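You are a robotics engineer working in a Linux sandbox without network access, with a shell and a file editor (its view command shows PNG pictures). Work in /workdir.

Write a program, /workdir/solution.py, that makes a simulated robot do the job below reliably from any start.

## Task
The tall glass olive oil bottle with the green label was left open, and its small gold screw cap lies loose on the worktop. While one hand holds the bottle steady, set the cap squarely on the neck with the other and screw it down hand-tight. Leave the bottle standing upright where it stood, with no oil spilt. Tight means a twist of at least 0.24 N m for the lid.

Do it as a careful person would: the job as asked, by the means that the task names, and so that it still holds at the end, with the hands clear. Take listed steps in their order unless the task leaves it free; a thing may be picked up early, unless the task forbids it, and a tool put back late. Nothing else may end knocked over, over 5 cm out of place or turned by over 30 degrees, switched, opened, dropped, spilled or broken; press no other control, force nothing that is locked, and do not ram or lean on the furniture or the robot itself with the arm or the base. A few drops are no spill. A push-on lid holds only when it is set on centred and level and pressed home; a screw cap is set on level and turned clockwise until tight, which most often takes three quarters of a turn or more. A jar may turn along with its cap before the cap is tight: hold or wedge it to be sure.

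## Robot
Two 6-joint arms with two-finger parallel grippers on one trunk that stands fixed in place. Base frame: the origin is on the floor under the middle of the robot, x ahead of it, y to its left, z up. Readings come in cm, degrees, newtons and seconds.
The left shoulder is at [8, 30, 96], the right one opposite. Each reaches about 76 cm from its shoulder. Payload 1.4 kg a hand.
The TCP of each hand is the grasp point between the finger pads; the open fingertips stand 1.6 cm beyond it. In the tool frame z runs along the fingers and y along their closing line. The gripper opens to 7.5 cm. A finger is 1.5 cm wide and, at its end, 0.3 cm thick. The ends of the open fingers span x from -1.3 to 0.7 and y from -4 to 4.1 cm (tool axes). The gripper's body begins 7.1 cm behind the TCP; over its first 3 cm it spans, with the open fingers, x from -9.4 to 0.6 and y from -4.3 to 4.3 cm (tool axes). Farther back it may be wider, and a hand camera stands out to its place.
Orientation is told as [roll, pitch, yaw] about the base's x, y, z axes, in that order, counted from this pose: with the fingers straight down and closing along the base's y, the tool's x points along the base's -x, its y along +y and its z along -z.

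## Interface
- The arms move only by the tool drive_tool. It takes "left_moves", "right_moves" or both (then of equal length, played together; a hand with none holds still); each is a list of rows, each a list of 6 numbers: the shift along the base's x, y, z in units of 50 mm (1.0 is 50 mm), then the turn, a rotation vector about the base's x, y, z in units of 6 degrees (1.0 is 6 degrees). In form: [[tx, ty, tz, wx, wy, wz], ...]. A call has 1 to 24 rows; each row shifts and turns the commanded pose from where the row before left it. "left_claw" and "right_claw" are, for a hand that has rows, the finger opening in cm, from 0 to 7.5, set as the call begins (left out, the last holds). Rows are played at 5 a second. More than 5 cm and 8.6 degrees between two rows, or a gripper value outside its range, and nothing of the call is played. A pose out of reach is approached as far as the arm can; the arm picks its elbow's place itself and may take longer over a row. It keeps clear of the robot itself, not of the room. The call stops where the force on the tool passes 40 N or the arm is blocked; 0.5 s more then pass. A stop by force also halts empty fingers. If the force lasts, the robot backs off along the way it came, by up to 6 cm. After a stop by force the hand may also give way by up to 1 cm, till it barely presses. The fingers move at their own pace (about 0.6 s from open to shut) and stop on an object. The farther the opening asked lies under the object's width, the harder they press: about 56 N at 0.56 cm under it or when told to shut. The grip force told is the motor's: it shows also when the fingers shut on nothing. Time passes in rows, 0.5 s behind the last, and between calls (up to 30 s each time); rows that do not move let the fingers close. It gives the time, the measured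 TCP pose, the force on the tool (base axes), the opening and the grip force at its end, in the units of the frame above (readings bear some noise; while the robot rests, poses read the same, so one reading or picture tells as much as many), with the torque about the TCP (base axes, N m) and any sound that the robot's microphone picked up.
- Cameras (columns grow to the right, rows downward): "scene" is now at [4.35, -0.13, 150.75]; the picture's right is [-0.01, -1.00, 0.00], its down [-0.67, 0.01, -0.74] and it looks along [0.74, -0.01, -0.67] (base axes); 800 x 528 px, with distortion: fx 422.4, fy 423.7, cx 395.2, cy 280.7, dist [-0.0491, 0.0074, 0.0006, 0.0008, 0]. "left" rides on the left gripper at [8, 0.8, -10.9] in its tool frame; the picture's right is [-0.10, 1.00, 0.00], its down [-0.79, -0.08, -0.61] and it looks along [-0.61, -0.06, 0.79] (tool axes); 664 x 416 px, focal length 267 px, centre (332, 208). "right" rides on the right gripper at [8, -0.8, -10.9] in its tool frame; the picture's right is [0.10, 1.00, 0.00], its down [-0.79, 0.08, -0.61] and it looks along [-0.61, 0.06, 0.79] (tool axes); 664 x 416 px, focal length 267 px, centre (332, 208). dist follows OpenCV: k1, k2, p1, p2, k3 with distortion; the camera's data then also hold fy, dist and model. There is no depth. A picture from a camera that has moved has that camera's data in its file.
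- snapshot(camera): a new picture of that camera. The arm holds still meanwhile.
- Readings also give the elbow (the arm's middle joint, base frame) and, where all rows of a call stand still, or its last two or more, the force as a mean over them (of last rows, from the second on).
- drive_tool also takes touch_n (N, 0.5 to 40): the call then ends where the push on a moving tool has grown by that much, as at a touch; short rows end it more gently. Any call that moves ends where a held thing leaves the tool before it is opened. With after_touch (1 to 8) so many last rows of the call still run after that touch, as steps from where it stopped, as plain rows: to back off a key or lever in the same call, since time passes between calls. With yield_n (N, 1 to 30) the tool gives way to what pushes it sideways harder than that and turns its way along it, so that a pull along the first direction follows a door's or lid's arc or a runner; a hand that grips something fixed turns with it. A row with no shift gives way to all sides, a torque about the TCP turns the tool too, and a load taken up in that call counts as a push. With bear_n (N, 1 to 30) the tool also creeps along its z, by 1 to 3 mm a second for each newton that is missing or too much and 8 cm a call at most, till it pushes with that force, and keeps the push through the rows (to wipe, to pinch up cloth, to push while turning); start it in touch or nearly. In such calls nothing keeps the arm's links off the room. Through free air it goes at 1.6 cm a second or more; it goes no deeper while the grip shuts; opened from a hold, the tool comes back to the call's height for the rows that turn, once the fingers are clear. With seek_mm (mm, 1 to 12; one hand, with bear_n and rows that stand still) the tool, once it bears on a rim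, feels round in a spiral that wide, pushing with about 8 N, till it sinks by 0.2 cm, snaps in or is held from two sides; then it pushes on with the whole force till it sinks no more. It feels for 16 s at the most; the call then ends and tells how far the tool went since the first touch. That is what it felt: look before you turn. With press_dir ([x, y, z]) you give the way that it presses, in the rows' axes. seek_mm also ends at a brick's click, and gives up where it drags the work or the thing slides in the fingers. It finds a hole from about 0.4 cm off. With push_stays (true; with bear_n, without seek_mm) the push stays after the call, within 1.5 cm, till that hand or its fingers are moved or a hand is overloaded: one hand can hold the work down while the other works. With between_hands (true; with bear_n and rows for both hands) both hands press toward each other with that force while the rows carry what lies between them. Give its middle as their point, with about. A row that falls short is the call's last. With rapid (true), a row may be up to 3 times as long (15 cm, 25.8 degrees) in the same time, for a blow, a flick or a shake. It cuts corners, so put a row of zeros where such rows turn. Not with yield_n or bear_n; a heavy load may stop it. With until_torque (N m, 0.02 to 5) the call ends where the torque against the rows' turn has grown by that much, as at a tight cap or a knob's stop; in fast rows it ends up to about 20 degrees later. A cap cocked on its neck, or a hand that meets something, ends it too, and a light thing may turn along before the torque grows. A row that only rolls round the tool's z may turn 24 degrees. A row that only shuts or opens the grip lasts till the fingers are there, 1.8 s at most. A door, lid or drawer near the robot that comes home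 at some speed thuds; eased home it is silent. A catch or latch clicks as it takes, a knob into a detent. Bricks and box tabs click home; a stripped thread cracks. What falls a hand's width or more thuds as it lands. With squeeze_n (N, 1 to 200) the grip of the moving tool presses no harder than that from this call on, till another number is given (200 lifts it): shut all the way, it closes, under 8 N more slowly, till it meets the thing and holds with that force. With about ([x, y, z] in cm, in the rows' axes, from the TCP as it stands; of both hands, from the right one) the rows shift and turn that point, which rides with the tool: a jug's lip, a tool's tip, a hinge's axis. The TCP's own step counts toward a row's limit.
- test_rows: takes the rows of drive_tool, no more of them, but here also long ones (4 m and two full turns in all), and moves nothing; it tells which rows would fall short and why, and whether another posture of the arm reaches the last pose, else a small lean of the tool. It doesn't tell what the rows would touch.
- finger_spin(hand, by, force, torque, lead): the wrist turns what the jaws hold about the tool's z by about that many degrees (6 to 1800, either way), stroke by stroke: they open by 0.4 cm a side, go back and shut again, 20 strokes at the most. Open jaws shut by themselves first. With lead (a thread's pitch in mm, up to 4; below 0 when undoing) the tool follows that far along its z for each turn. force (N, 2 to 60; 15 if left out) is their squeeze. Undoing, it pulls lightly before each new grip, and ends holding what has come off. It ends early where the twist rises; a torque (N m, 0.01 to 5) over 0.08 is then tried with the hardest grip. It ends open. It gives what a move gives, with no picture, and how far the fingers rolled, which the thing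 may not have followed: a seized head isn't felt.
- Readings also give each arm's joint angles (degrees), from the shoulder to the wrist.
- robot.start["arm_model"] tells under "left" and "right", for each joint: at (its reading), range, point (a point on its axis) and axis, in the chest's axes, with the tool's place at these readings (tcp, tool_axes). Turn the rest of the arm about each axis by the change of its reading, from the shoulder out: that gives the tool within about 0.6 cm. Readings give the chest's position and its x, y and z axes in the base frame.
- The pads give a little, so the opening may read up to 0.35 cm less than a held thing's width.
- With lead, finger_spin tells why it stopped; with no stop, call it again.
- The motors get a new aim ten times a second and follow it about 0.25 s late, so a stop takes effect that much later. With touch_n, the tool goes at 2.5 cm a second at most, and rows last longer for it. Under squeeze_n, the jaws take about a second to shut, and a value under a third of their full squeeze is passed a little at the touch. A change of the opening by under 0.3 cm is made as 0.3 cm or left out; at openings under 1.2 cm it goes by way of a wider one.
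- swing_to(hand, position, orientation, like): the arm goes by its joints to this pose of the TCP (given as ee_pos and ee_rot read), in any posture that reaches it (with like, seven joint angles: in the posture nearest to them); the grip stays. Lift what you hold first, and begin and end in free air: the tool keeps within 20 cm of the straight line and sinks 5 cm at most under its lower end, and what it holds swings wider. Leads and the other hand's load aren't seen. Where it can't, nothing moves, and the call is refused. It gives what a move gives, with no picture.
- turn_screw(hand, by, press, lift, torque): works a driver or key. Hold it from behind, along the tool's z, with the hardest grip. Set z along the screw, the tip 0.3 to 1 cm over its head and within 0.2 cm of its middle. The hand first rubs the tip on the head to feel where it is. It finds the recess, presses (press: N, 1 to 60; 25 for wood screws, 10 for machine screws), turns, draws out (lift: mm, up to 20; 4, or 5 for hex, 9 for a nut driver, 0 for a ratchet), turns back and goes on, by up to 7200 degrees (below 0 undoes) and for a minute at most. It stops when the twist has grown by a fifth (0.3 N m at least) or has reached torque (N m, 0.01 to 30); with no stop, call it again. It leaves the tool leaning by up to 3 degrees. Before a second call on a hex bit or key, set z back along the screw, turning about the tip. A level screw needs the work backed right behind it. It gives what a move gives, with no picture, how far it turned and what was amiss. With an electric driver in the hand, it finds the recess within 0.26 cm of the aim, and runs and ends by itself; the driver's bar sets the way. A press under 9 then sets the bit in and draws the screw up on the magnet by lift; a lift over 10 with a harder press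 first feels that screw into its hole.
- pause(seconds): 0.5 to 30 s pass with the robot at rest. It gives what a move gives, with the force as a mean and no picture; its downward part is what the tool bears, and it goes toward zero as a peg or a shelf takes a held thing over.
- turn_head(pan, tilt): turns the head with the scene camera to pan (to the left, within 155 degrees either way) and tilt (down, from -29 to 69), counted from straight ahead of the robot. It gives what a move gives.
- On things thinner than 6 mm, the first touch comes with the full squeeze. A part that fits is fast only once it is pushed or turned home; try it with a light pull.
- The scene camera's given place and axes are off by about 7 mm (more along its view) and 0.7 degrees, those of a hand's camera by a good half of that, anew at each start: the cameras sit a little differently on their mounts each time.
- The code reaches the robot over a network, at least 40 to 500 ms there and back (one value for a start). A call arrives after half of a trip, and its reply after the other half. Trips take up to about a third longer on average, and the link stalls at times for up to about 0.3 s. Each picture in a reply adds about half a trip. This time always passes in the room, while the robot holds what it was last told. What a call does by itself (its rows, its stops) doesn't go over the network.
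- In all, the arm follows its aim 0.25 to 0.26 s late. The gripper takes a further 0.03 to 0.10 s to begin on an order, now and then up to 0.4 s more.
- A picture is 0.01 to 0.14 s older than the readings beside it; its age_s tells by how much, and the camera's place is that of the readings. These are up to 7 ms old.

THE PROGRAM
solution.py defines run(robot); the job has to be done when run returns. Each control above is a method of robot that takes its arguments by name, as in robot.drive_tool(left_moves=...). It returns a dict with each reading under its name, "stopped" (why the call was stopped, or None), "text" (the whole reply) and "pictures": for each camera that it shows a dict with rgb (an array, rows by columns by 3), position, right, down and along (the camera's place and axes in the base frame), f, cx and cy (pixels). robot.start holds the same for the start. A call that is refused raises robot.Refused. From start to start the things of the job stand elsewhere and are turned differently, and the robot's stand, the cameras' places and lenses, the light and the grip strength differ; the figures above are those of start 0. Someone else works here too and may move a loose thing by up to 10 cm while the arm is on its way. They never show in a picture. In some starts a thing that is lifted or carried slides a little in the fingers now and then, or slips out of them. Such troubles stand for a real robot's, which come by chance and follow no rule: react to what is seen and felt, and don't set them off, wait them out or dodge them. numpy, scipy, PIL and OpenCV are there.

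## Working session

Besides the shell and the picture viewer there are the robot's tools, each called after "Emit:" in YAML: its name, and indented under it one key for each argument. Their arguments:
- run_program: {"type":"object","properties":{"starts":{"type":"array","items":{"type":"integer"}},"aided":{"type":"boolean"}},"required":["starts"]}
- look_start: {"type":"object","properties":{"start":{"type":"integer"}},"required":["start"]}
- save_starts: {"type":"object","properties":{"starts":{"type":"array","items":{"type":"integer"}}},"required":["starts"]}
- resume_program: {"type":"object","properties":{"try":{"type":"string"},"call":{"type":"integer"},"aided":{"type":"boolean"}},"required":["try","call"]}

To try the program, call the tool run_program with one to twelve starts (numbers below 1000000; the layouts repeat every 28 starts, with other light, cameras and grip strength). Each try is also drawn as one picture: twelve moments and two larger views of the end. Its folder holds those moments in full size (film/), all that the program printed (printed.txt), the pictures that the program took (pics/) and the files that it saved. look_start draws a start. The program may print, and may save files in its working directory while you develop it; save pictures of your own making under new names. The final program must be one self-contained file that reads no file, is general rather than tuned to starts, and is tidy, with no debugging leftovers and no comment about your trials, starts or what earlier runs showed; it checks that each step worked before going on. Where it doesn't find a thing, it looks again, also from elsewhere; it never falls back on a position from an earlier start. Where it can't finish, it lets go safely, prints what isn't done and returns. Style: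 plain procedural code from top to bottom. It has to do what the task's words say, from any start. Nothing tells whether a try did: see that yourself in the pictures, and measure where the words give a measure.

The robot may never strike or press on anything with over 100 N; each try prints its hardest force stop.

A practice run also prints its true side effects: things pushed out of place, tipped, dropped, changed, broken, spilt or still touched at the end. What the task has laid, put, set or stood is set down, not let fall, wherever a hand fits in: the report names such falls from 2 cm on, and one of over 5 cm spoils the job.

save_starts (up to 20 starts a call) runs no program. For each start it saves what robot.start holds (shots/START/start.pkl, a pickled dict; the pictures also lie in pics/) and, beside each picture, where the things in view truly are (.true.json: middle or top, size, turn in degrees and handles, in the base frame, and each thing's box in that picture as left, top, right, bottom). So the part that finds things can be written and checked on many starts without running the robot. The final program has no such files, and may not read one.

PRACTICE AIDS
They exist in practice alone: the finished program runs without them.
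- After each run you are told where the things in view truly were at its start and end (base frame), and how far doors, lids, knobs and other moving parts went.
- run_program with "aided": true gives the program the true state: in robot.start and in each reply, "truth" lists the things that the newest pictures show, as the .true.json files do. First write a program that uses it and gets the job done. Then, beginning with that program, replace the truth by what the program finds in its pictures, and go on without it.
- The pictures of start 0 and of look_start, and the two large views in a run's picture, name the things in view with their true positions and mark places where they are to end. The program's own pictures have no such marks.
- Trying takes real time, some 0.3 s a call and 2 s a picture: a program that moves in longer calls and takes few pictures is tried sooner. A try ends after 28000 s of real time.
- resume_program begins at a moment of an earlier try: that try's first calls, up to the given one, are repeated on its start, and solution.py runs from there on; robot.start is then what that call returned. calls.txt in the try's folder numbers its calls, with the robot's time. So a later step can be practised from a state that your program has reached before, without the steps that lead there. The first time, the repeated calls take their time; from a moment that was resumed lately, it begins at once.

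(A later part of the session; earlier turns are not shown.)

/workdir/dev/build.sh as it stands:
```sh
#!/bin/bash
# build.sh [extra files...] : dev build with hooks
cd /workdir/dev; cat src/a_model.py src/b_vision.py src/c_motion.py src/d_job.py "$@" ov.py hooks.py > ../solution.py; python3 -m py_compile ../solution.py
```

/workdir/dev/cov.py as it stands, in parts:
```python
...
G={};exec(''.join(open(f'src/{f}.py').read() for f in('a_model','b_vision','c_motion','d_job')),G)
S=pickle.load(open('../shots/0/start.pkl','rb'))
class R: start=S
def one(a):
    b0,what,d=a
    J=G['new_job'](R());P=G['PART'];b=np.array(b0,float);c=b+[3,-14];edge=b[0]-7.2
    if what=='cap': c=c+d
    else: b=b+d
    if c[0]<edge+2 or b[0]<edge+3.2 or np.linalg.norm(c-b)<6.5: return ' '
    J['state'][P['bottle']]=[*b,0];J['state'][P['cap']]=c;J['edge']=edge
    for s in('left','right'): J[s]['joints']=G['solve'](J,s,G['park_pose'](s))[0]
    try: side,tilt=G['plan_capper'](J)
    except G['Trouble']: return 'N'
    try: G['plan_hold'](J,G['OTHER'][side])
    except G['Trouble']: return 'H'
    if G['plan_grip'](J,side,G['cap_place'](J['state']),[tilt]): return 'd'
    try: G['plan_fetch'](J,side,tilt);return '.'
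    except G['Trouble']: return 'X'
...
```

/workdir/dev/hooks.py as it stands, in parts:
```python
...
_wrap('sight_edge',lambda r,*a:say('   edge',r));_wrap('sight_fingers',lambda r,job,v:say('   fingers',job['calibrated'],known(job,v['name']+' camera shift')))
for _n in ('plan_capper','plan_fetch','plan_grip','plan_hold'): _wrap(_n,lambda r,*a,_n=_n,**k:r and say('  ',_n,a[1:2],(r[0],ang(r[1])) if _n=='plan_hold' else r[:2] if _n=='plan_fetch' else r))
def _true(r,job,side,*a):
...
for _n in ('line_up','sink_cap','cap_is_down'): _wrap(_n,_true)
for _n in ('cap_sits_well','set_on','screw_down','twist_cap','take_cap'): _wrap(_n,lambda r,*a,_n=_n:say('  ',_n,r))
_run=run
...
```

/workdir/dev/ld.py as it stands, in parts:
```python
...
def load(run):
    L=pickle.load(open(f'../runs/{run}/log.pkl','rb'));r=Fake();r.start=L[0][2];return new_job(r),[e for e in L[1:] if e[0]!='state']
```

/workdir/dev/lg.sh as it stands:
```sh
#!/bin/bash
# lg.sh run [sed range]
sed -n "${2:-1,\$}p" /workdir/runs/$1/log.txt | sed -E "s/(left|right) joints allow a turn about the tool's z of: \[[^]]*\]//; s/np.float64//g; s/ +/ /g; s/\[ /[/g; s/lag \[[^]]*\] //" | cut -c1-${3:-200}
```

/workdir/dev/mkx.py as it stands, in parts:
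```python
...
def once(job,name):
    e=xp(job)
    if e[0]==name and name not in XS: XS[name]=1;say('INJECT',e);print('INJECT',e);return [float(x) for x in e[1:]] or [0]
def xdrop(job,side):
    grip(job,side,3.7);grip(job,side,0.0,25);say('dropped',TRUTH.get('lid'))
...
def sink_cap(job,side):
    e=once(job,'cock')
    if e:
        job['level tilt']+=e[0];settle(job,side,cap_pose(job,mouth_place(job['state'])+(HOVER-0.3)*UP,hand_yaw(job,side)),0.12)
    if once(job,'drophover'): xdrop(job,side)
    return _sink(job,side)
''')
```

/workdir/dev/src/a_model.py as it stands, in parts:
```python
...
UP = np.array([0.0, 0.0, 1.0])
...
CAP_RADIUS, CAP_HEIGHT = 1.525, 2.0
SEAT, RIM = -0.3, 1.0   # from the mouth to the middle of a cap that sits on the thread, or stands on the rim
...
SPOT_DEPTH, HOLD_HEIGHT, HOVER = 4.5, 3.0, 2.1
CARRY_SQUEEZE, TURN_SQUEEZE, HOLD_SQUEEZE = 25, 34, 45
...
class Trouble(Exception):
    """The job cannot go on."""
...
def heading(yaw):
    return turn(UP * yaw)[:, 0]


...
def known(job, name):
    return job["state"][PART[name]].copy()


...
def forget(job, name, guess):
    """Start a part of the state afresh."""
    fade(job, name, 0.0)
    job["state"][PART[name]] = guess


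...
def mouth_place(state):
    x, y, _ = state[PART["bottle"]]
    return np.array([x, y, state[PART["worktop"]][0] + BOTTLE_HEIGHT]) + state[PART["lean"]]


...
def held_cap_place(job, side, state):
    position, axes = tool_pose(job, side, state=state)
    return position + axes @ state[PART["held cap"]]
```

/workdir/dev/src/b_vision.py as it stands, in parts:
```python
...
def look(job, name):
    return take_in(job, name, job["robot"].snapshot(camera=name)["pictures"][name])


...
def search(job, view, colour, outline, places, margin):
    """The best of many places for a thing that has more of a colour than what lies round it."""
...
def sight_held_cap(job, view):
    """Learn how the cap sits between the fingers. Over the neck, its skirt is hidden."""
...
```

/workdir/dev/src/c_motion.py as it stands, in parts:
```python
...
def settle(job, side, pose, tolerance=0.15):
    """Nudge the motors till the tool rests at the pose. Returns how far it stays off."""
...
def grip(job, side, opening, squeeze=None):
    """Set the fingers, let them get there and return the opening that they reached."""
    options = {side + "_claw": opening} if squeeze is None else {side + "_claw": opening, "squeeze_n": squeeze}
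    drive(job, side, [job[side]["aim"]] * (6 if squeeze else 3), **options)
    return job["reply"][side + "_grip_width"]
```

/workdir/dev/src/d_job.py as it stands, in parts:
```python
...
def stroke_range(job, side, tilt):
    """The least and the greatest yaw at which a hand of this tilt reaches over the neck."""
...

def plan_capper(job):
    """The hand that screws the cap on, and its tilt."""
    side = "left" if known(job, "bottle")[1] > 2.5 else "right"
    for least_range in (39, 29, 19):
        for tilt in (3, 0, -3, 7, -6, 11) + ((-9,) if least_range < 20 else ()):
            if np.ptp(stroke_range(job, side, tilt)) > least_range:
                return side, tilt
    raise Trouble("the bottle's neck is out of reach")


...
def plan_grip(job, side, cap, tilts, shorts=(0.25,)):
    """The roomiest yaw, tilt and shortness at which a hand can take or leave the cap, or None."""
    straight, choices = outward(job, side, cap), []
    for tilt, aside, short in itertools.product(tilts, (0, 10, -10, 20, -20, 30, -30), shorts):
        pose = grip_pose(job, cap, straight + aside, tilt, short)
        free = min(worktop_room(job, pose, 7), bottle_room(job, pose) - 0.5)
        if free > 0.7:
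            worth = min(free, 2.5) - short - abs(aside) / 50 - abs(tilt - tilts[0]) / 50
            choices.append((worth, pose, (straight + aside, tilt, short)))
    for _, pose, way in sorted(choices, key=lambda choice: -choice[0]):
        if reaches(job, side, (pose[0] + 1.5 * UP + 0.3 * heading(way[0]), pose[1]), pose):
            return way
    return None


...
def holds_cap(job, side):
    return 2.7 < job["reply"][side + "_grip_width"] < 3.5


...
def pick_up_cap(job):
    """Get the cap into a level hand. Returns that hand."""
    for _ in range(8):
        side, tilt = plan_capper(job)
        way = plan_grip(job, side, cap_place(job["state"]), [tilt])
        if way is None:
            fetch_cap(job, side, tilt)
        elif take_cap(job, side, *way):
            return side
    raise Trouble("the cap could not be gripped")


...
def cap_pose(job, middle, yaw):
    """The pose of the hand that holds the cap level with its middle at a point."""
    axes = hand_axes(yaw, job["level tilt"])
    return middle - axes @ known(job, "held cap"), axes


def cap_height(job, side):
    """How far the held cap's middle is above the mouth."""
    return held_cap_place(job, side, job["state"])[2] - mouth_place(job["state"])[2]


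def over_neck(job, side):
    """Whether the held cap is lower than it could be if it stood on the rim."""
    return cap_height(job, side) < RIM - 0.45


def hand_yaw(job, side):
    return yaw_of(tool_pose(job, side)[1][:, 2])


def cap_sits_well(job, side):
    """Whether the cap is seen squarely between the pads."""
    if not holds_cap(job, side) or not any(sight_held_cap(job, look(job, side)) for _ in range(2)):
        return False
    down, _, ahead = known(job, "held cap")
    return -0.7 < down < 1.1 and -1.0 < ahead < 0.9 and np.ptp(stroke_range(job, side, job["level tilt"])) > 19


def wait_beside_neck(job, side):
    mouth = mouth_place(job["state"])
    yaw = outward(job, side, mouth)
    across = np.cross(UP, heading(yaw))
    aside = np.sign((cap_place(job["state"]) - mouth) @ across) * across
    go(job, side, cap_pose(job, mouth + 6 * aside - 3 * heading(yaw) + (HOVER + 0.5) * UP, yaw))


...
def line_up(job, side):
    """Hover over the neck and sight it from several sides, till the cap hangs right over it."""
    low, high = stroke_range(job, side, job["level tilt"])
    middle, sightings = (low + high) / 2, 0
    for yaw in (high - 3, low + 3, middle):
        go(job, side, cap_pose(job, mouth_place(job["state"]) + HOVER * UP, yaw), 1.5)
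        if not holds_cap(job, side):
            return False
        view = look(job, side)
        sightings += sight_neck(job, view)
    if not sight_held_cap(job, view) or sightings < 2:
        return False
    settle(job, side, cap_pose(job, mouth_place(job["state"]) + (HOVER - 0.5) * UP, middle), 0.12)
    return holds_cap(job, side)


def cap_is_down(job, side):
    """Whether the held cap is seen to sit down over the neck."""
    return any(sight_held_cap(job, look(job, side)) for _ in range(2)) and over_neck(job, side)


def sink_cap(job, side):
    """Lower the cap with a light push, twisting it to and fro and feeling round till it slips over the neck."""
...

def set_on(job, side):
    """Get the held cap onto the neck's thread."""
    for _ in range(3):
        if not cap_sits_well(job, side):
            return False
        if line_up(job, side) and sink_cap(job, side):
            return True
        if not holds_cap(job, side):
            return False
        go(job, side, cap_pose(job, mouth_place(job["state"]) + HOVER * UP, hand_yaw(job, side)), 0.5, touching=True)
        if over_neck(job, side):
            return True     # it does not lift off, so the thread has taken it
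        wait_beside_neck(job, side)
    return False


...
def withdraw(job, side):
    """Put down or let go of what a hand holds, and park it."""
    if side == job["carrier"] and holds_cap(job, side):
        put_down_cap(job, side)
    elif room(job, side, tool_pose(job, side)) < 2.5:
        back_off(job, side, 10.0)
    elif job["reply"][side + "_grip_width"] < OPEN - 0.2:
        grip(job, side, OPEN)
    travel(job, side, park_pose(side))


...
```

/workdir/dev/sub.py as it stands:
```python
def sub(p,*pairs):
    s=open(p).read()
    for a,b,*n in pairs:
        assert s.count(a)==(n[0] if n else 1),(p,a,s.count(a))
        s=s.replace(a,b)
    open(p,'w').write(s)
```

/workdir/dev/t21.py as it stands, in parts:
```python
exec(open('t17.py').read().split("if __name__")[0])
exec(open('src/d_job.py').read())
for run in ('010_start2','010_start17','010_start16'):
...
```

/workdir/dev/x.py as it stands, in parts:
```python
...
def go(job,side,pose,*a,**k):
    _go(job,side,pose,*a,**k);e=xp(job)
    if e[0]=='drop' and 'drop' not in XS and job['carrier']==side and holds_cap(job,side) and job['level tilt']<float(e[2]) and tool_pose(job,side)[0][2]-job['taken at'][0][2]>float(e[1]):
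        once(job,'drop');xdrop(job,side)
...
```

```bash
cd /workdir/dev; cat > cov2.py <<'E'
from cov import *
print(S['arm_model']['right']['range'])
J=G['new_job'](R());P=G['PART'];J['state'][P['bottle']]=[62,5,0];J['edge']=54.8
for s in('left','right'): J[s]['joints']=G['solve'](J,s,G['park_pose'](s))[0]
for le in (27,20,10):
  J['right']['limits'][0,2]=le
  for t in (25,30,35,38,40,42,45,50):
    far=[x for x in np.arange(60,82,0.5) if G['reaches'](J,'right',G['grip_pose'](J,np.array([x,-9,92.]),G['outward'](J,'right',np.array([x,-9,92.])),t,0.3))]
    x=max(far);pose=G['grip_pose'](J,np.array([x,-9,92.]),G['outward'](J,'right',np.array([x,-9,92.])),t,0.3)
    print(le,t,x,round(G['worktop_room'](J,pose,7),2),G['solve'](J,'right',pose)[0].round(0))
E
python3 cov2.py; grep -h "as far as" ../runs/*/log.txt | cut -c1-330 | head -5
```

```text
[[-148.0, 173.0], [-88.0, 118.0], [0.0, 0.0], [2.0, 175.0], [-88.0, 88.0], [2.0, 178.0], [-118.0, 118.0]]
27 25 75.5 -3.2 [17. 71. 27. 15. 90.  0.]
27 30 73.5 -1.88 [17. 67. 31. 21. 90.  0.]
27 35 71.5 -0.56 [18. 65. 31. 28. 90.  0.]
27 38 70.5 0.23 [18. 66. 27. 34. 90.  0.]
27 40 69.5 0.75 [18. 64. 29. 35. 90.  0.]
27 42 68.5 1.27 [19. 63. 31. 37. 90.  0.]
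27 45 67.0 2.3 [19. 61. 32. 40. 90.  0.]
27 50 65.0 4.2 [20. 62. 27. 49. 90.  0.]
20 25 75.5 -3.2 [17. 71. 27. 15. 90.  0.]
20 30 74.0 -1.88 [17. 72. 21. 25. 90.  0.]
20 35 72.0 -0.56 [18. 70. 22. 32. 90.  0.]
20 38 70.5 0.23 [18. 66. 27. 34. 90.  0.]
20 40 70.0 0.75 [18. 69. 20. 40. 90.  0.]
20 42 69.0 1.27 [19. 68. 22. 42. 90.  0.]
20 45 67.5 2.16 [19. 65. 25. 44. 90.  0.]
20 50 65.0 4.2 [20. 62. 27. 49. 90.  0.]
10 25 75.5 -3.2 [17. 71. 27. 15. 90.  0.]
10 30 74.0 -1.88 [17. 72. 21. 25. 90.  0.]
10 35 72.0 -0.56 [18. 70. 22. 32. 90.  0.]
10 38 70.5 0.23 [18. 66. 27. 34. 90.  0.]
10 40 70.0 0.75 [18. 70. 18. 41. 90.  0.]
10 42 69.0 1.27 [19. 68. 22. 42. 90.  0.]
10 45 67.5 2.16 [19. 65. 25. 44. 90.  0.]
10 50 65.0 4.2 [20. 62. 27. 49. 90.  0.]
#48 t92.8 r n7 p [ 68.02  -0.98 120.87] a [10.6 -1.4 -0.8] lag [0. 0. 0. 0. 0. 0.] F [7. 2. 7.] T [ 0.    0.18 -0.02] w 3.17  right hand out of reach, approached as far as the arm can right hand out of reach, approached as far as the arm can: row 7 (row 7: the arm would meet the other arm; short by 2.4 cm and 3.0 degrees)
#4 t104.2 l n2 p [ 57.44  10.01 120.86] a [ 5.   2.9 -0. ] lag [0. 0. 0. 0. 0. 0.] F [-2.  1. -1.] T [-0.1  -0.04 -0.01] w 3.16  left hand out of reach, approached as far as the arm can left hand out of reach, approached as far as the arm can: row 1 (row 1: the arm would meet the other arm; short by 0.4 cm and 0.0 degrees) oli[5
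#5 t105.0 l n3 p [ 57.45  10.04 120.87] a [ 5.   2.9 -0. ] lag [0. 0. 0. 0. 0. 0.] F [ 1. -2.  1.] T [0.   0.03 0.06] w 3.16  left hand out of reach, approached as far as the arm can left hand out of reach, approached as far as the arm can: row 1 (row 1: the arm would meet the other arm; short by 0.4 cm and 0.0 degrees) oli[57.0
#7 t107.4 l n4 p [ 57.43  10.05 120.89] a [ 5.   2.9 -0. ] lag [0. 0. 0. 0. 0. 0.] F [ 0. -0.  0.] T [0.   0.01 0.01] w 3.16  left hand out of reach, approached as far as the arm can left hand out of reach, approached as far as the arm can: row 3 (row 3: the arm would meet the other arm; short by 0.3 cm and 0.0 degrees) oli[57.0
#16 t122.2 l n14 p [ 57.44  10.07 120.56] a [-8.6  3.2 -0.3] lag [0. 0. 0. 0. 0. 0.] F [-4.  3. -4.] T [-0.03 -0.08 -0.06] w 4.56  left hand out of reach, approached as far as the arm can left hand out of reach, approached as far as the arm can: row 10 (row 10: the arm would meet the other arm; short by 0.0 cm and 4.0 degrees) o
```

```bash
cd /workdir/dev; cp -r src src_v3; python3 - <<'E'
from sub import sub
sub('src/d_job.py',
('''def plan_capper(job):
    """The hand that screws the cap on, and its tilt."""
    side = "left" if known(job, "bottle")[1] > 2.5 else "right"
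    for least_range in (39, 29, 19):
        for tilt in (3, 0, -3, 7, -6, 11) + ((-9,) if least_range < 20 else ()):
            if np.ptp(stroke_range(job, side, tilt)) > least_range:
                return side, tilt
    raise Trouble("the bottle's neck is out of reach")
''','''def plan_tilt(job, side):
    """A tilt near level at which a hand can make long strokes about the neck."""
    for least_range in (39, 29, 19):
        for tilt in (3, 0, -3, 7, -6, 11) + ((-9,) if least_range < 20 else ()):
            if np.ptp(stroke_range(job, side, tilt)) > least_range:
                return tilt
    raise Trouble("the bottle's neck is out of reach")
'''),
('''        side, tilt = plan_capper(job)
''','''        side = "left" if known(job, "bottle")[1] > 2.5 else "right"
        tilt = plan_tilt(job, side)
'''),
('itertools.product(tilts, (0, 10, -10, 20, -20, 30, -30), shorts)','itertools.product(tilts, range(-60, 61, 10), shorts)'),
)
sub('cov.py',("try: side,tilt=G['plan_capper'](J)","try: side='left' if b[1]>2.5 else 'right';tilt=G['plan_tilt'](J,side)"))
sub('hooks.py',("'plan_capper',","'plan_tilt',"))
E
time OMP_NUM_THREADS=1 OPENBLAS_NUM_THREADS=1 python3 cov.py
```

```text
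cap
(67, 10)  (67, 0)   (67, -5)  (62, 15)  (62, 5)   (62, 0)   (57, 10)  (57, -5)  (52, 10)  
   X         X         X         X         X         X         X         .         .      
 XXXXX     XXXXX     XXXXX     XXXXX     XXXXX     XXXX.     XX...     .....     .....    
 XXXXX     XXXXX     XXXXX     XXXXX     XX...     X....     X....     X....     .....    
 X.....    X.....    X.....    X.....    X.....    X.....    X.....    X.....    ......   
 Xdddd     Xdddd     Xdddd     Xdddd     .dddd     .dddd     .dddd     .dddd     .dddd    
 ddddd     ddddd     ddddd     ddddd     ddddd     ddddd     ddddd     ddddd     ddddd    
                                                                                          
bottle
(67, 10)  (67, 0)   (67, -5)  (62, 15)  (62, 5)   (62, 0)   (57, 10)  (57, -5)  (52, 10)  
   N         N         N         H         N         N         .         .         .      
 HHNNN     NNNNN     NNNNN     HHH..     ...N.     .....     .....     .....     .....    
 HH..X     ..N.X     NN..X     HH..X     ....X     ....X     .....     .....     .....    
HH...X    .....X    .....X    HH...X    .....X    .....X    .....X    .....X    ......    
 ....X     ....X     ....X     ....X     ....X     ....X     .....     .....     .....    
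                                                                                          
                                                                                          
real	2m26.950s
user	4m34.486s
sys	0m0.140s
```

```bash
cd /workdir/dev; python3 - <<'E'
from sub import sub
sub('src/d_job.py',
('range(-60, 61, 10)','range(-50, 51, 10)'),
('''def set_on(job, side):
    """Get the held cap onto the neck's thread."""
    for _ in range(3):
        if not cap_sits_well(job, side):
            return False
        if line_up(job, side) and sink_cap(job, side):
            return True
        if not holds_cap(job, side):
            return False
        go(job, side, cap_pose(job, mouth_place(job["state"]) + HOVER * UP, hand_yaw(job, side)), 0.5, touching=True)
        if over_neck(job, side):
            return True     # it does not lift off, so the thread has taken it
        wait_beside_neck(job, side)
    return False
''','''def retake_cap(job, side):
    """Look on the neck for a cap that has slipped out, and grip it there."""
    grip(job, side, 6.0)
    forget(job, "held cap", [0.3, 0.0, 0.0])
    yaw = hand_yaw(job, side)
    go(job, side, cap_pose(job, mouth_place(job["state"]) + (SEAT + RIM) / 2 * UP, yaw), 0.8, touching=True)
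    if not sight_held_cap(job, look(job, side)):
        return False
    middle = held_cap_place(job, side, job["state"])
    forget(job, "held cap", [0.3, 0.0, 0.0])
    settle(job, side, cap_pose(job, middle, yaw), 0.4)
    grip(job, side, 0.0, CARRY_SQUEEZE)
    return holds_cap(job, side)


def set_on(job, side):
    """Get the held cap onto the neck's thread."""
    for _ in range(3):
        if not cap_sits_well(job, side):
            return False
        if line_up(job, side) and sink_cap(job, side):
            return True
        if not holds_cap(job, side) and not retake_cap(job, side):
            return False
        if cap_is_down(job, side):
            return True
        go(job, side, cap_pose(job, mouth_place(job["state"]) + HOVER * UP, hand_yaw(job, side)), 0.5, touching=True)
        if over_neck(job, side):
            return True     # it does not lift off, so the thread has taken it
        wait_beside_neck(job, side)
    return False
'''),
('''    """Whether the held cap is lower than it could be if it stood on the rim."""
    return cap_height(job, side) < RIM - 0.45
''','''    """Whether the held cap is at the neck, and lower than it could be if it stood on the rim."""
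    offset = held_cap_place(job, side, job["state"]) - mouth_place(job["state"])
    return np.linalg.norm(offset[:2]) < CAP_RADIUS and offset[2] < RIM - 0.45
'''),
('''    low, high = stroke_range(job, side, job["level tilt"])
    turned, squeeze, frictions, twists = 0.0, TURN_SQUEEZE, [], [0.0]
''','''    job["level tilt"] = plan_tilt(job, side)
    low, high = stroke_range(job, side, job["level tilt"])
    turned, squeeze, frictions, twists = 0.0, TURN_SQUEEZE, [], [0.0]
'''),
('''    if side == job["carrier"] and holds_cap(job, side):
''','''    if side == job["carrier"] and holds_cap(job, side) and not over_neck(job, side):
'''),
)
E
cat > cov3.py <<'E'
import pickle,numpy as np
S=pickle.load(open('../shots/0/start.pkl','rb'))
class R: start=S
for v in('src_v3','src'):
  G={};exec(''.join(open(f'{v}/{f}.py').read() for f in('a_model','b_vision','c_motion','d_job')),G)
  for b0 in[(67,10),(67,5),(67,0),(67,-5),(62,15),(62,10),(62,5),(62,0),(57,10),(57,0),(57,-5),(52,10)]:
    J=G['new_job'](R());P=G['PART'];b=np.array(b0,float);c=b+[3,-14];edge=b[0]-7.2
    J['state'][P['bottle']]=[*b,0];J['state'][P['cap']]=c;J['edge']=edge
    for s in('left','right'): J[s]['joints']=G['solve'](J,s,G['park_pose'](s))[0]
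    side='left' if b[1]>2.5 else 'right';tilt=G['plan_tilt'](J,side) if v=='src' else G['plan_capper'](J)[1]
    f=G['plan_fetch'](J,side,tilt);sp=np.r_[f[2][0][:2],92]
    print(v,b0,side,tilt,G['plan_grip'](J,side,G['cap_place'](J['state']),[tilt]),f[0],np.round(f[1],1),f[2][0].round(1),round(G['yaw_of'](f[2][1][:,2])),np.round(G['plan_grip'](J,side,sp,[tilt]),1))
E
python3 cov3.py | sort -k2,3 -s
```

```text
src_v3 (52, 10) left 3 None right [27.9 45.   0.3] [49.  -3.2 92.8] 32 [-27.6   3.    0.2]
src (52, 10) left 3 None right [27.9 45.   0.3] [49.  -3.2 92.8] 32 [-27.6   3.    0.2]
src_v3 (57, -5) right 3 None right [11.5 40.   0.3] [ 54.  -18.1  92.8] 14 [13.9  3.   0.2]
src (57, -5) right 3 None right [11.5 40.   0.3] [ 54.  -18.1  92.8] 14 [13.9  3.   0.2]
src_v3 (57, 0) right 3 None right [16.5 40.   0.3] [ 54.  -13.1  92.8] 19 [19.4  3.   0.2]
src (57, 0) right 3 None right [16.5 40.   0.3] [ 54.  -13.1  92.8] 19 [19.4  3.   0.2]
src_v3 (57, 10) left 3 None right [25.7 45.   0.3] [54.  -3.1 92.8] 29 [-24.6   3.    0.2]
src (57, 10) left 3 None right [25.7 45.   0.3] [54.  -3.1 92.8] 29 [-24.6   3.    0.2]
src_v3 (62, 0) right 3 None right [15.2 40.   0.3] [ 59.  -13.1  92.8] 18 [17.7  3.   0.2]
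src (62, 0) right 3 None right [15.2 40.   0.3] [ 59.  -13.1  92.8] 18 [17.7  3.   0.2]
src_v3 (62, 10) left 3 None right [13.8 40.   0.3] [59.  -3.1 92.8] 27 [-22.    3.    0.2]
src (62, 10) left 3 None right [13.8 40.   0.3] [59.  -3.1 92.8] 27 [-22.    3.    0.2]
src_v3 (62, 15) left 3 None right [ 7.7 35.   0.3] [59.   1.8 92.7] 31 [-28.    3.    0.2]
src (62, 15) left 3 None right [ 7.7 35.   0.3] [59.   1.8 92.7] 31 [-28.    3.    0.2]
src_v3 (62, 5) left 3 None right [19.6 40.   0.3] [59.  -8.1 92.8] 22 [-25.7   3.    0.2]
src (62, 5) left 3 None right [19.6 40.   0.3] [59.  -8.1 92.8] 22 [-25.7   3.    0.2]
src_v3 (67, -5) right 0 None right [ 9.7 40.   0.3] [ 64.  -18.1  92.8] 12 [11.6  0.   0.2]
src (67, -5) right 0 None right [ 9.7 40.   0.3] [ 64.  -18.1  92.8] 12 [11.6  0.   0.2]
src_v3 (67, 0) right -6 None right [14.  40.   0.3] [ 64.  -13.1  92.8] 16 [16.2 -6.   0.2]
src (67, 0) right -6 None right [14.  40.   0.3] [ 64.  -13.1  92.8] 16 [16.2 -6.   0.2]
src_v3 (67, 10) left 3 None right [ 2.1 30.   0.3] [64.  -3.1 92.6] 25 [-29.7   3.    0.2]
src (67, 10) left 3 None right [ 2.1 30.   0.3] [64.  -3.1 92.6] 25 [-29.7   3.    0.2]
src_v3 (67, 5) left 0 None right [ 8.2 35.   0.3] [64.  -8.1 92.7] 21 [-23.3   0.    0.2]
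src (67, 5) left 0 None right [ 8.2 35.   0.3] [64.  -8.1 92.7] 21 [-23.3   0.    0.2]
```

```bash
cd /workdir/dev; python3 - <<'E'
from sub import sub
sub('mkx.py',("    if once(job,'drophover'): xdrop(job,side)\n","""    if once(job,'drophover'): xdrop(job,side)
    e=once(job,'dropoff')
    if e:
        y=hand_yaw(job,side);m=mouth_place(job['state'])+(HOVER-0.4)*UP
        go(job,side,cap_pose(job,m+e[0]*heading(y+90),y),0.5);settle(job,side,cap_pose(job,m+e[0]*heading(y+90),y));xdrop(job,side);go(job,side,cap_pose(job,m+0.4*UP,y),0.5)
"""))
sub('hooks.py',("'twist_cap','take_cap')","'twist_cap','take_cap','retake_cap')"))
E
python3 mkx.py 9:drophover 4:dropoff,0.35 23:dropoff,0.7 11:cock,15 6:dropoff,-5; ./build.sh x.py; python3 mock.py 0 1 2>&1 | cut -c1-200; cat /tmp/mock/log.txt | tail -3 | cut -c1-200
```

```text
The cap was turned by 229 degrees, up to a twist of 0.50 N m.
0 220 plan_fetch ('left',) ('right', ((2.101763662970974), 30, 0.3)) ["plan_hold ('right',) (array([66.5, 10. , 94. ]), array([0., 0., 0.]))"]
The cap was turned by 269 degrees, up to a twist of 0.50 N m.
1 215 plan_fetch ('right',) ('right', ((11.491383113776028), 40, 0.3)) ["plan_hold ('left',) (array([56.5, -5. , 94. ]), array([0., 0., 0.]))"]
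#86 t204.8 l n3 p [56.5 -5.  94. ] a [ 0. -0. -0.] lag [-0.2   0.68 -0.59  0.52 -0.31 -0.13] F [0. 0. 0.] T [0.  0.  0.5] w 7.5 {'left_claw': 7.5}  
#87 t208.0 l n12 p [46.51 -5.   94.  ] a [-0. -0. -0.] lag [ 0.21 -0.7   0.59 -0.48  0.32 -0.16] F [0. 0. 0.] T [0.  0.  0.5] w 7.5   
#89 t214.6 l n25 p [ 36.    28.   105.01] a [-9.9 60.   0.1] lag [-0.22  0.72 -0.61  0.52 -0.35 -0.27] F [0. 0. 0.] T [0.  0.  0.5] w 7.5   
```

Emit:
run_program:
  starts: [9,4,23,11,6]
  aided: true

```text
start 9: the program ran to its end; ended at 247 s after 101 calls; force stops 0; side effects: none; picture: runs/019_start9/film.png
truly, at the start (base frame, cm): olive oil bottle middle [57.0, 0.0, 105.4], turned -90.0 degrees; oven temperature dial middle [50.2, 53.0, 81.8], turned to 0.0 degrees (shut 0.0, open 260.0); lid middle [60.0, -14.0, 92.0], turned -90.0 degrees; top tool unit drawer middle [74.2, 14.9, 78.6], slid to 0.0 (shut 0.0, open 47.5); crockery cupboard door middle [54.4, -37.2, 51.4], turned to 0.0 degrees (shut 0.0, open 108.0); second tool unit drawer middle [74.2, 14.9, 64.1], slid to 0.0 (shut 0.0, open 47.5)
truly, at the end (base frame, cm): olive oil bottle middle [57.2, -0.2, 105.4], turned -90.0 degrees; oven temperature dial middle [50.2, 53.0, 81.8], turned to 0.0 degrees (shut 0.0, open 260.0); lid middle [57.2, -0.2, 119.1], turned 13.0 degrees
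truly, parts that move: oven temperature dial turns from 0 (shut) to 260 (open) degrees: 0 at the start, 0 to 0 on the way, 0 at the end; top tool unit drawer slides from 0 (shut) to 475 (open) mm: 0 at the start, 0 to 0 on the way, 0 at the end; crockery cupboard door turns from 0 (shut) to 108 (open) degrees: 0 at the start, 0 to 0 on the way, 0 at the end; second tool unit drawer slides from 0 (shut) to 475 (open) mm: 0 at the start, 0 to 0 on the way, 0 at the end; spray button slides from 0 (shut) to 3 (open) mm: -0 at the start, -0 to -0 on the way, -0 at the end
INJECT ['drophover']
The cap was turned by 298 degrees, up to a twist of 0.45 N m.

start 4: the program ran to its end; ended at 1610 s after 615 calls; force stops 0; side effects: none; picture: runs/019_start4/film.png
truly, at the start (base frame, cm): olive oil bottle middle [62.0, 5.0, 105.4], turned -90.0 degrees; oven temperature dial middle [55.2, 58.0, 81.8], turned to 0.0 degrees (shut 0.0, open 260.0); lid middle [65.0, -9.0, 92.0], turned -90.0 degrees; crockery cupboard door middle [59.4, -32.2, 51.4], turned to 0.0 degrees (shut 0.0, open 108.0); top tool unit drawer middle [79.2, 19.9, 78.6], slid to 0.0 (shut 0.0, open 47.5)
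truly, at the end (base frame, cm): olive oil bottle middle [62.3, 5.4, 105.4], turned -93.0 degrees; lid middle [59.8, 15.8, 92.0], turned -50.0 degrees
truly, parts that move: oven temperature dial turns from 0 (shut) to 260 (open) degrees: 0 at the start, 0 to 0 on the way, 0 at the end; crockery cupboard door turns from 0 (shut) to 108 (open) degrees: 0 at the start, 0 to 0 on the way, 0 at the end; top tool unit drawer slides from 0 (shut) to 475 (open) mm: 0 at the start, 0 to 0 on the way, 0 at the end; kitchen scale tare button slides from 0 (shut) to 2 (open) mm: -0 at the start, -0 to -0 on the way, -0 at the end; second tool unit drawer slides from 0 (shut) to 475 (open) mm: 0 at the start, 0 to 0 on the way, 0 at the end; spray button slides from 0 (shut) to 3 (open) mm: -0 at the start, -0 to -0 on the way, -0 at the end; third tool unit drawer slides from 0 (shut) to 475 (open) mm: 0 at the start, 0 to 0 on the way, 0 at the end
INJECT ['dropoff', '0.35']
Starting afresh: the cap does not go onto the neck
Starting afresh: the cap does not go onto the neck
Starting afresh: the cap does not go onto the neck
Starting afresh: the cap does not go onto the neck
Not done: the cap does not go onto the neck

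start 23: the program ran to its end; ended at 294 s after 137 calls; force stops 0; side effects: none; picture: runs/019_start23/film.png
truly, at the start (base frame, cm): olive oil bottle middle [62.0, 5.0, 105.4], turned -90.0 degrees; oven temperature dial middle [55.2, 58.0, 81.8], turned to 0.0 degrees (shut 0.0, open 260.0); lid middle [65.0, -9.0, 92.0], turned -90.0 degrees; crockery cupboard door middle [59.4, -32.2, 51.4], turned to 0.0 degrees (shut 0.0, open 108.0); top tool unit drawer middle [79.2, 19.9, 78.6], slid to 0.0 (shut 0.0, open 47.5)
truly, at the end (base frame, cm): olive oil bottle middle [62.0, 5.0, 105.4], turned -90.0 degrees; lid middle [59.4, -57.7, 92.6], turned -78.0 degrees
truly, parts that move: oven temperature dial turns from 0 (shut) to 260 (open) degrees: 0 at the start, 0 to 0 on the way, 0 at the end; crockery cupboard door turns from 0 (shut) to 108 (open) degrees: 0 at the start, 0 to 0 on the way, 0 at the end; top tool unit drawer slides from 0 (shut) to 475 (open) mm: 0 at the start, 0 to 0 on the way, 0 at the end; kitchen scale tare button slides from 0 (shut) to 2 (open) mm: -0 at the start, -0 to -0 on the way, -0 at the end; second tool unit drawer slides from 0 (shut) to 475 (open) mm: 0 at the start, 0 to 0 on the way, 0 at the end; spray button slides from 0 (shut) to 3 (open) mm: -0 at the start, -0 to -0 on the way, -0 at the end
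INJECT ['dropoff', '0.7']
Starting afresh: the cap does not go onto the neck
Starting afresh: the cap is nowhere to be seen
Starting afresh: the cap is nowhere to be seen
Starting afresh: the cap is out of reach
Not done: the cap is nowhere to be seen

start 11: the program ran to its end; ended at 459 s after 161 calls; force stops 0; side effects: none; picture: runs/019_start11/film.png
truly, at the start (base frame, cm): olive oil bottle middle [62.0, 5.0, 105.4], turned -90.0 degrees; oven temperature dial middle [55.2, 58.0, 81.8], turned to 0.0 degrees (shut 0.0, open 260.0); lid middle [65.0, -9.0, 92.0], turned -90.0 degrees; top tool unit drawer middle [79.2, 19.9, 78.6], slid to 0.0 (shut 0.0, open 47.5); crockery cupboard door middle [59.4, -32.2, 51.4], turned to 0.0 degrees (shut 0.0, open 108.0)
truly, at the end (base frame, cm): olive oil bottle middle [62.1, 5.1, 105.4], turned -90.0 degrees; lid middle [62.1, 5.1, 119.2], turned 7.0 degrees; oven temperature dial middle [55.2, 58.0, 81.8], turned to 0.0 degrees (shut 0.0, open 260.0)
truly, parts that move: oven temperature dial turns from 0 (shut) to 260 (open) degrees: 0 at the start, 0 to 0 on the way, 0 at the end; top tool unit drawer slides from 0 (shut) to 475 (open) mm: 0 at the start, 0 to 0 on the way, 0 at the end; crockery cupboard door turns from 0 (shut) to 108 (open) degrees: 0 at the start, 0 to 0 on the way, 0 at the end; kitchen scale tare button slides from 0 (shut) to 2 (open) mm: -0 at the start, -0 to -0 on the way, -0 at the end; second tool unit drawer slides from 0 (shut) to 475 (open) mm: 0 at the start, 0 to 0 on the way, 0 at the end; spray button slides from 0 (shut) to 3 (open) mm: -0 at the start, -0 to -0 on the way, -0 at the end
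INJECT ['cock', '15']
Starting afresh: the cap does not go onto the neck
The cap was turned by 269 degrees, up to a twist of 0.41 N m.

start 6: the program ran to its end; ended at 1367 s after 493 calls; force stops 0; side effects: none; picture: runs/019_start6/film.png
truly, at the start (base frame, cm): olive oil bottle middle [62.0, 0.0, 105.4], turned -90.0 degrees; oven temperature dial middle [55.2, 53.0, 81.8], turned to 0.0 degrees (shut 0.0, open 260.0); lid middle [65.0, -14.0, 92.0], turned -90.0 degrees; crockery cupboard door middle [59.4, -37.2, 51.4], turned to 0.0 degrees (shut 0.0, open 108.0); top tool unit drawer middle [79.2, 14.9, 78.6], slid to 0.0 (shut 0.0, open 47.5)
truly, at the end (base frame, cm): olive oil bottle middle [62.4, -0.4, 105.4], turned -91.0 degrees; lid middle [61.4, -9.4, 92.0], turned -56.0 degrees; oven temperature dial middle [55.2, 53.0, 81.8], turned to 0.0 degrees (shut 0.0, open 260.0)
truly, parts that move: oven temperature dial turns from 0 (shut) to 260 (open) degrees: 0 at the start, 0 to 0 on the way, 0 at the end; crockery cupboard door turns from 0 (shut) to 108 (open) degrees: 0 at the start, 0 to 0 on the way, 0 at the end; top tool unit drawer slides from 0 (shut) to 475 (open) mm: 0 at the start, 0 to 0 on the way, 0 at the end; kitchen scale tare button slides from 0 (shut) to 2 (open) mm: -0 at the start, -0 to -0 on the way, -0 at the end; second tool unit drawer slides from 0 (shut) to 475 (open) mm: 0 at the start, 0 to 0 on the way, 0 at the end; spray button slides from 0 (shut) to 3 (open) mm: -0 at the start, -0 to -0 on the way, -0 at the end
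INJECT ['dropoff', '-5']
Starting afresh: the cap does not go onto the neck
Starting afresh: the cap does not go onto the neck
Starting afresh: the cap does not go onto the neck
Starting afresh: the cap does not go onto the neck
Not done: the cap does not go onto the neck
```

```bash
cd /workdir; for s in 9 4 23 6; do echo == $s; dev/lg.sh 019_start$s '' 170 | grep -A22 -E "INJECT" | grep -E "dropped|retake|trace|learn|REL" ; dev/lg.sh 019_start$s '' 220 | grep -oE "lid\[[^]]*\] y[-0-9]+ t[0-9.]+" | tail -1; done; echo; dev/lg.sh 019_start11 '' 170 | grep -E "REL|INJECT|cap_sits|set_on|trace glass|learn False" | head -50
```

```text
== 9
dropped {'name': 'lid', 'centre': [57.1, -0.1, 119.4], 'size': [3.3, 3.3, 2.0], 'yaw': -77.0, 'tilt': 0, 'foot_top_z': [118.4, 120.4]}
 REL False est [0.06 -0.02 1.83] true [0. 0. -0.4] held [0.11 0.01 0.12] 2.5
 trace warm 0.96 [0.68 -0.01 -0.08 2.99]
 trace warm 0.88 [0.42 -0.02 0.23 2.21]
 learn True -> [0.63 -0.01 -0.01 2.99]
 retake_cap True
 trace warm 1.0 [0.76 0.01 -0.07 2.43]
 trace warm 1.0 [0.76 0.01 -0.07 2.25]
 learn True -> [0.72 0.01 -0.02 2.43]
 REL True est [0.03 0.04 -0.2 ] true [0. 0. -0.3] held [0.72 0.01 -0.02] 2.5
lid[57.2, -0.2, 119.1] y13 t0
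== 4
dropped {'name': 'lid', 'centre': [68.3, 16.9, 92.0], 'size': [3.3, 3.3, 2.0], 'yaw': -48.0, 'tilt': 180, 'foot_top_z': [91.0, 93.0]}
 REL False est [0.04 0.08 1.83] true [1.03 13.29 -27.8 ] held [0.13 -0.02 0.18] 2.3
 trace warm 0.16 [0.29 -0.11 0.14 2.35]
 trace warm 0.28 [-0.21 -0.02 1.89 2.17]
 retake_cap False
lid[59.8, 15.8, 92.0] y-50 t180
== 23
dropped None
 trace warm 0.12 [0.29 -0.07 0.15 3.03]
 trace warm 0.16 [0. 0.05 1.66 3.1 ]
 retake_cap False
 trace green 0.78 [60.63 5.19 101.92 0.3 ]
lid[59.4, -57.7, 92.6] y-78 t90
== 6
dropped {'name': 'lid', 'centre': [60.9, -9.2, 92.0], 'size': [3.3, 3.3, 2.0], 'yaw': -58.0, 'tilt': 180, 'foot_top_z': [91.0, 93.0]}
 REL False est [0.17 0.01 1.8 ] true [-5.25 -7.63 -27.8 ] held [-0.07 0.02 0.33] 3.1
 trace warm 0.0 [0.3 0. 0. 3.12]
 trace warm 0.0 [-1.35 0. -1.8 3.12]
 retake_cap False
lid[61.4, -9.4, 92.0] y-56 t180

 cap_sits_well True
 cap_sits_well True
 trace glass 0.82 [62.19 5.16 119.87]
 trace glass 0.82 [62.14 5.16 119.87]
 trace glass 0.96 [62.27 5.2 119.87]
 trace glass 0.96 [62.28 5.19 119.87]
 trace glass 0.96 [62.21 5.14 119.86]
 trace glass 0.96 [62.21 5.14 119.86]
 REL True est [-0. -0.01 1.58] true [0.04 -0.09 1.5 ] held [0.05 0. 0.05] 3.3
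INJECT ['cock', '15']
 REL False est [0.22 -0.07 1.47] true [-0.29 -0.08 1.4 ] held [0.05 0. 0.05] 18.3
 REL False est [0.2 -0.07 1.58] true [-0.29 -0.08 1.4 ] held [-0.05 -0. -0.03] 18.3
 cap_sits_well False
 set_on False
 cap_sits_well True
 cap_sits_well True
 trace glass 0.93 [62.37 5.19 119.82]
 trace glass 0.93 [62.32 5.19 119.82]
 trace glass 1.0 [62.36 5.31 119.81]
 trace glass 1.0 [62.36 5.32 119.81]
 trace glass 0.96 [62.29 5.26 119.81]
 trace glass 0.96 [62.29 5.26 119.81]
 REL True est [0.02 0.11 1.6 ] true [0.05 0.13 1.5 ] held [0.19 0. -0.05] 3.4
 REL True est [0.14 0.03 -0.26] true [0. 0. -0.2] held [0.23 0.02 -0.07] 3.4
 REL True est [0.04 0.02 -0.27] true [0. 0. -0.2] held [0.24 0.02 -0.09] 3.4
 set_on True
 REL True est [-0.07 0.08 -0.62] true [0. 0. -0.6] held [0.84 0.02 -0.18] 3
```

```bash
cd /workdir/dev; cat > ed.py <<'E'
import glob,re,numpy as np
for d in sorted(glob.glob('../runs/01[5-9]*/log.txt')):
    t=open(d).read();m=re.search(r'oli\[([\d.]+), ([-\d.]+)',t)
    if not m: continue
    e=[None if x=='None' else round(float(x)-float(m[1])+7.2,1) for x in re.findall(r'   edge (\S+)',t)]
    print(d.split('/')[2][4:].replace('start',''),e[:9],end=' | ')
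E
python3 ed.py
```

```text
2 [0.0, 0.5, None] | 100 [0.5, 0.6, None] | 101 [0.7, 0.4, 0.6] | 102 [0.4, 0.6, None] | 103 [0.4, 0.4, 0.6, 0.7, 0.8, 0.3] | 104 [0.8, 0.4, None] | 105 [-0.1, 0.5, 0.4] | 106 [-0.8, 0.4, 0.6, -0.7, 0.9, None] | 107 [-0.7, 0.2, None] | 108 [0.2, 0.3, 0.4] | 109 [-0.1, 0.4, None] | 110 [0.2, 0.1, None] | 111 [-0.1, 0.5, None] | 102 [0.3, 0.7, None, 0.2, 0.5, None, 0.1, 0.6, None] | 112 [-0.2, 0.3, None] | 113 [0.0, 0.2, None, -0.0, 0.3, None, -0.1, 0.4, None] | 115 [-0.2, 0.4, None] | 116 [-0.6, 0.5, None] | 117 [0.6, 0.4, None, 0.6, 0.5, None] | 118 [0.5, 0.2, 0.2] | 119 [-1.4, 0.4, None] | 120 [-0.2, 0.4, None] | 121 [0.5, 0.6, 0.4, 1.0, 0.6, None, 1.0, 0.7, None] | 122 [0.1, 0.3, None, 0.2, 0.4, None, 0.1, 0.4, None] | 123 [0.5, 0.6, None] | 11 [0.7, 0.6, None] | 12 [-0.1, 0.2, None, -0.4, 0.3, None] | 13 [-1.0, -0.2, 0.0, None] | 14 [0.2, 0.5, None] | 15 [-0.1, 0.5, None, None] | 17 [0.8, 0.3, 0.2] | 23 [-0.9, 0.0, None] | 4 [1.1, 0.6, None] | 6 [-1.0, -0.1, 0.1, -1.0, 0.2, 0.1] | 7 [-4.6, 0.5, None, None, 0.3, None, None, 0.3, None] | 8 [-0.6, 0.2, None, 0.3, 0.3, 0.2, 0.4, 0.3, 0.3] | 9 [-0.9, 0.4, 0.4, 0.3, 0.4, 0.4, 0.8, 0.5, 0.4] | 11 [0.7, 0.5, None, 0.9, 0.5, None] | 23 [-0.9, 0.2, None, 0.9, 0.3, 0.3] | 4 [1.1, 0.8, None, 0.5, 0.5, None, 0.9, 0.5, None] | 6 [-1.0, -0.2, 0.1, -1.1, 0.3, 0.2, -1.3, 0.3, 0.1] | 9 [-0.8, 0.4, 0.4] | 
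```

```bash
cd /workdir/dev; cat > tw.py <<'E'
import glob,re,sys,numpy as np
for d in sorted(sum([glob.glob(f'../runs/{p}*/log.txt') for p in sys.argv[1:]],[])):
    t=open(d).read()
    if 'screw_down (' not in t: continue
    t=t[t.rindex('set_on True'):];L=t.split('\n');out=[]
    for i,l in enumerate(L):
        if 'twist_cap' in l:
            p=L[i-1];w=float(re.search(r' w ([\d.]+)',p)[1]);v=float(l.split()[-1]);out.append(f'|{v:.2f}|' if w>4 else f'{v:.2f}')
    print(d.split('/')[2].replace('start',''),' '.join(out[-13:]).replace('0.','.'),re.findall(r'lid\[[^]]*\] y[-\d]+',t)[-1:],re.search(r'screw_down (.*)',t)[1].replace('np.float64','')[:0])
E
python3 tw.py 017 018 019
```

```text
017_102 .10 .06 |-.07| .02 .09 |-.05| .09 .08 |-.03| .33 .43 |-.05| .47 ['lid[67.0, -0.1, 119.1] y15'] 
017_112 .13 |-.05| .11 .12 .11 |-.07| .09 .09 .07 |-.04| .24 .49 .43 ['lid[66.9, 10.0, 119.2] y23'] 
017_113 .03 |-.03| .07 .10 .06 |-.05| .03 .11 .10 |-.03| .37 .32 .53 ['lid[57.2, -5.2, 119.1] y6'] 
017_115 .10 .09 |-.08| .04 .08 .18 |-.03| .38 .38 .35 .37 |-.03| .43 ['lid[67.1, 5.0, 119.1] y18'] 
017_116 .05 .14 |-.05| .13 .05 .08 |-.01| .04 .10 .04 |-.04| .40 .41 ['lid[62.1, 5.1, 119.2] y20'] 
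017_117 .07 |-.05| .04 .03 |-.08| .01 .05 |-.03| .07 .08 |-.01| .39 .41 ['lid[67.1, 5.0, 119.2] y4'] 
017_118 .03 .12 |-.05| .10 .07 .11 |-.04| .09 .11 .21 |-.05| .50 .51 ['lid[62.2, -0.1, 119.1] y13'] 
017_119 .07 .08 |-.05| .06 .02 .07 |.00| .04 .13 .08 |-.04| .41 .68 ['lid[62.3, -0.1, 119.1] y3'] 
017_120 .10 |-.05| .09 .12 .09 |.00| .11 .04 .11 |-.02| .38 .36 .53 ['lid[61.9, 10.0, 119.1] y5'] 
017_121 .05 |-.02| .07 .07 .11 |-.05| .07 .07 .06 |-.05| .33 .35 .50 ['lid[57.2, -0.3, 119.1] y4'] 
017_122 .08 .07 |-.05| .08 .12 |-.04| .10 .03 |-.06| .25 .31 |-.04| .52 ['lid[67.2, -5.0, 119.1] y4'] 
017_123 .08 |-.04| .17 .13 .13 |-.05| .12 .08 .11 |-.02| .27 .45 .38 ['lid[62.1, 5.0, 119.1] y14'] 
018_12 .09 |-.01| .15 .07 .12 |-.09| .06 .06 .04 |-.03| .27 .38 .55 ['lid[62.1, 10.0, 119.1] y17'] 
018_13 .06 .11 |-.04| .12 .11 .05 |-.04| .09 .09 .10 |-.04| .36 .51 ['lid[62.1, 10.0, 119.1] y32'] 
018_14 .12 |-.05| .07 .08 .06 |-.04| .09 .02 .08 |-.02| .27 .43 .46 ['lid[52.2, 10.1, 119.2] y-1'] 
018_15 .09 .07 |-.06| .09 .09 .11 |.01| .09 .03 .06 |-.04| .38 .43 ['lid[61.9, 9.9, 119.2] y6'] 
018_17 .08 |-.06| .08 .06 .10 |-.04| .13 .08 .13 |-.03| .32 .32 .44 ['lid[62.3, -0.1, 119.1] y12'] 
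018_23 .01 .08 |-.04| .03 .03 .05 |-.02| .10 .07 .11 |-.07| .35 .42 ['lid[62.1, 5.0, 119.2] y4'] 
018_4 .09 |-.02| .10 |-.01| .08 |-.02| .14 |-.04| .23 |-.06| .38 |-.04| .40 ['lid[62.2, 5.0, 119.1] y1'] 
018_6 .04 .09 |.00| .11 .09 .04 |-.05| .14 .09 .26 |-.03| .59 .59 ['lid[62.0, 0.0, 119.1] y20'] 
019_11 .07 .03 |-.02| .06 .09 .11 |-.04| .08 .13 .12 |-.06| .38 .46 ['lid[62.1, 5.1, 119.2] y7'] 
019_9 |-.05| .12 .12 .06 |-.07| .09 .06 .09 |-.05| .18 .33 .29 .49 ['lid[57.2, -0.2, 119.1] y13'] 
```

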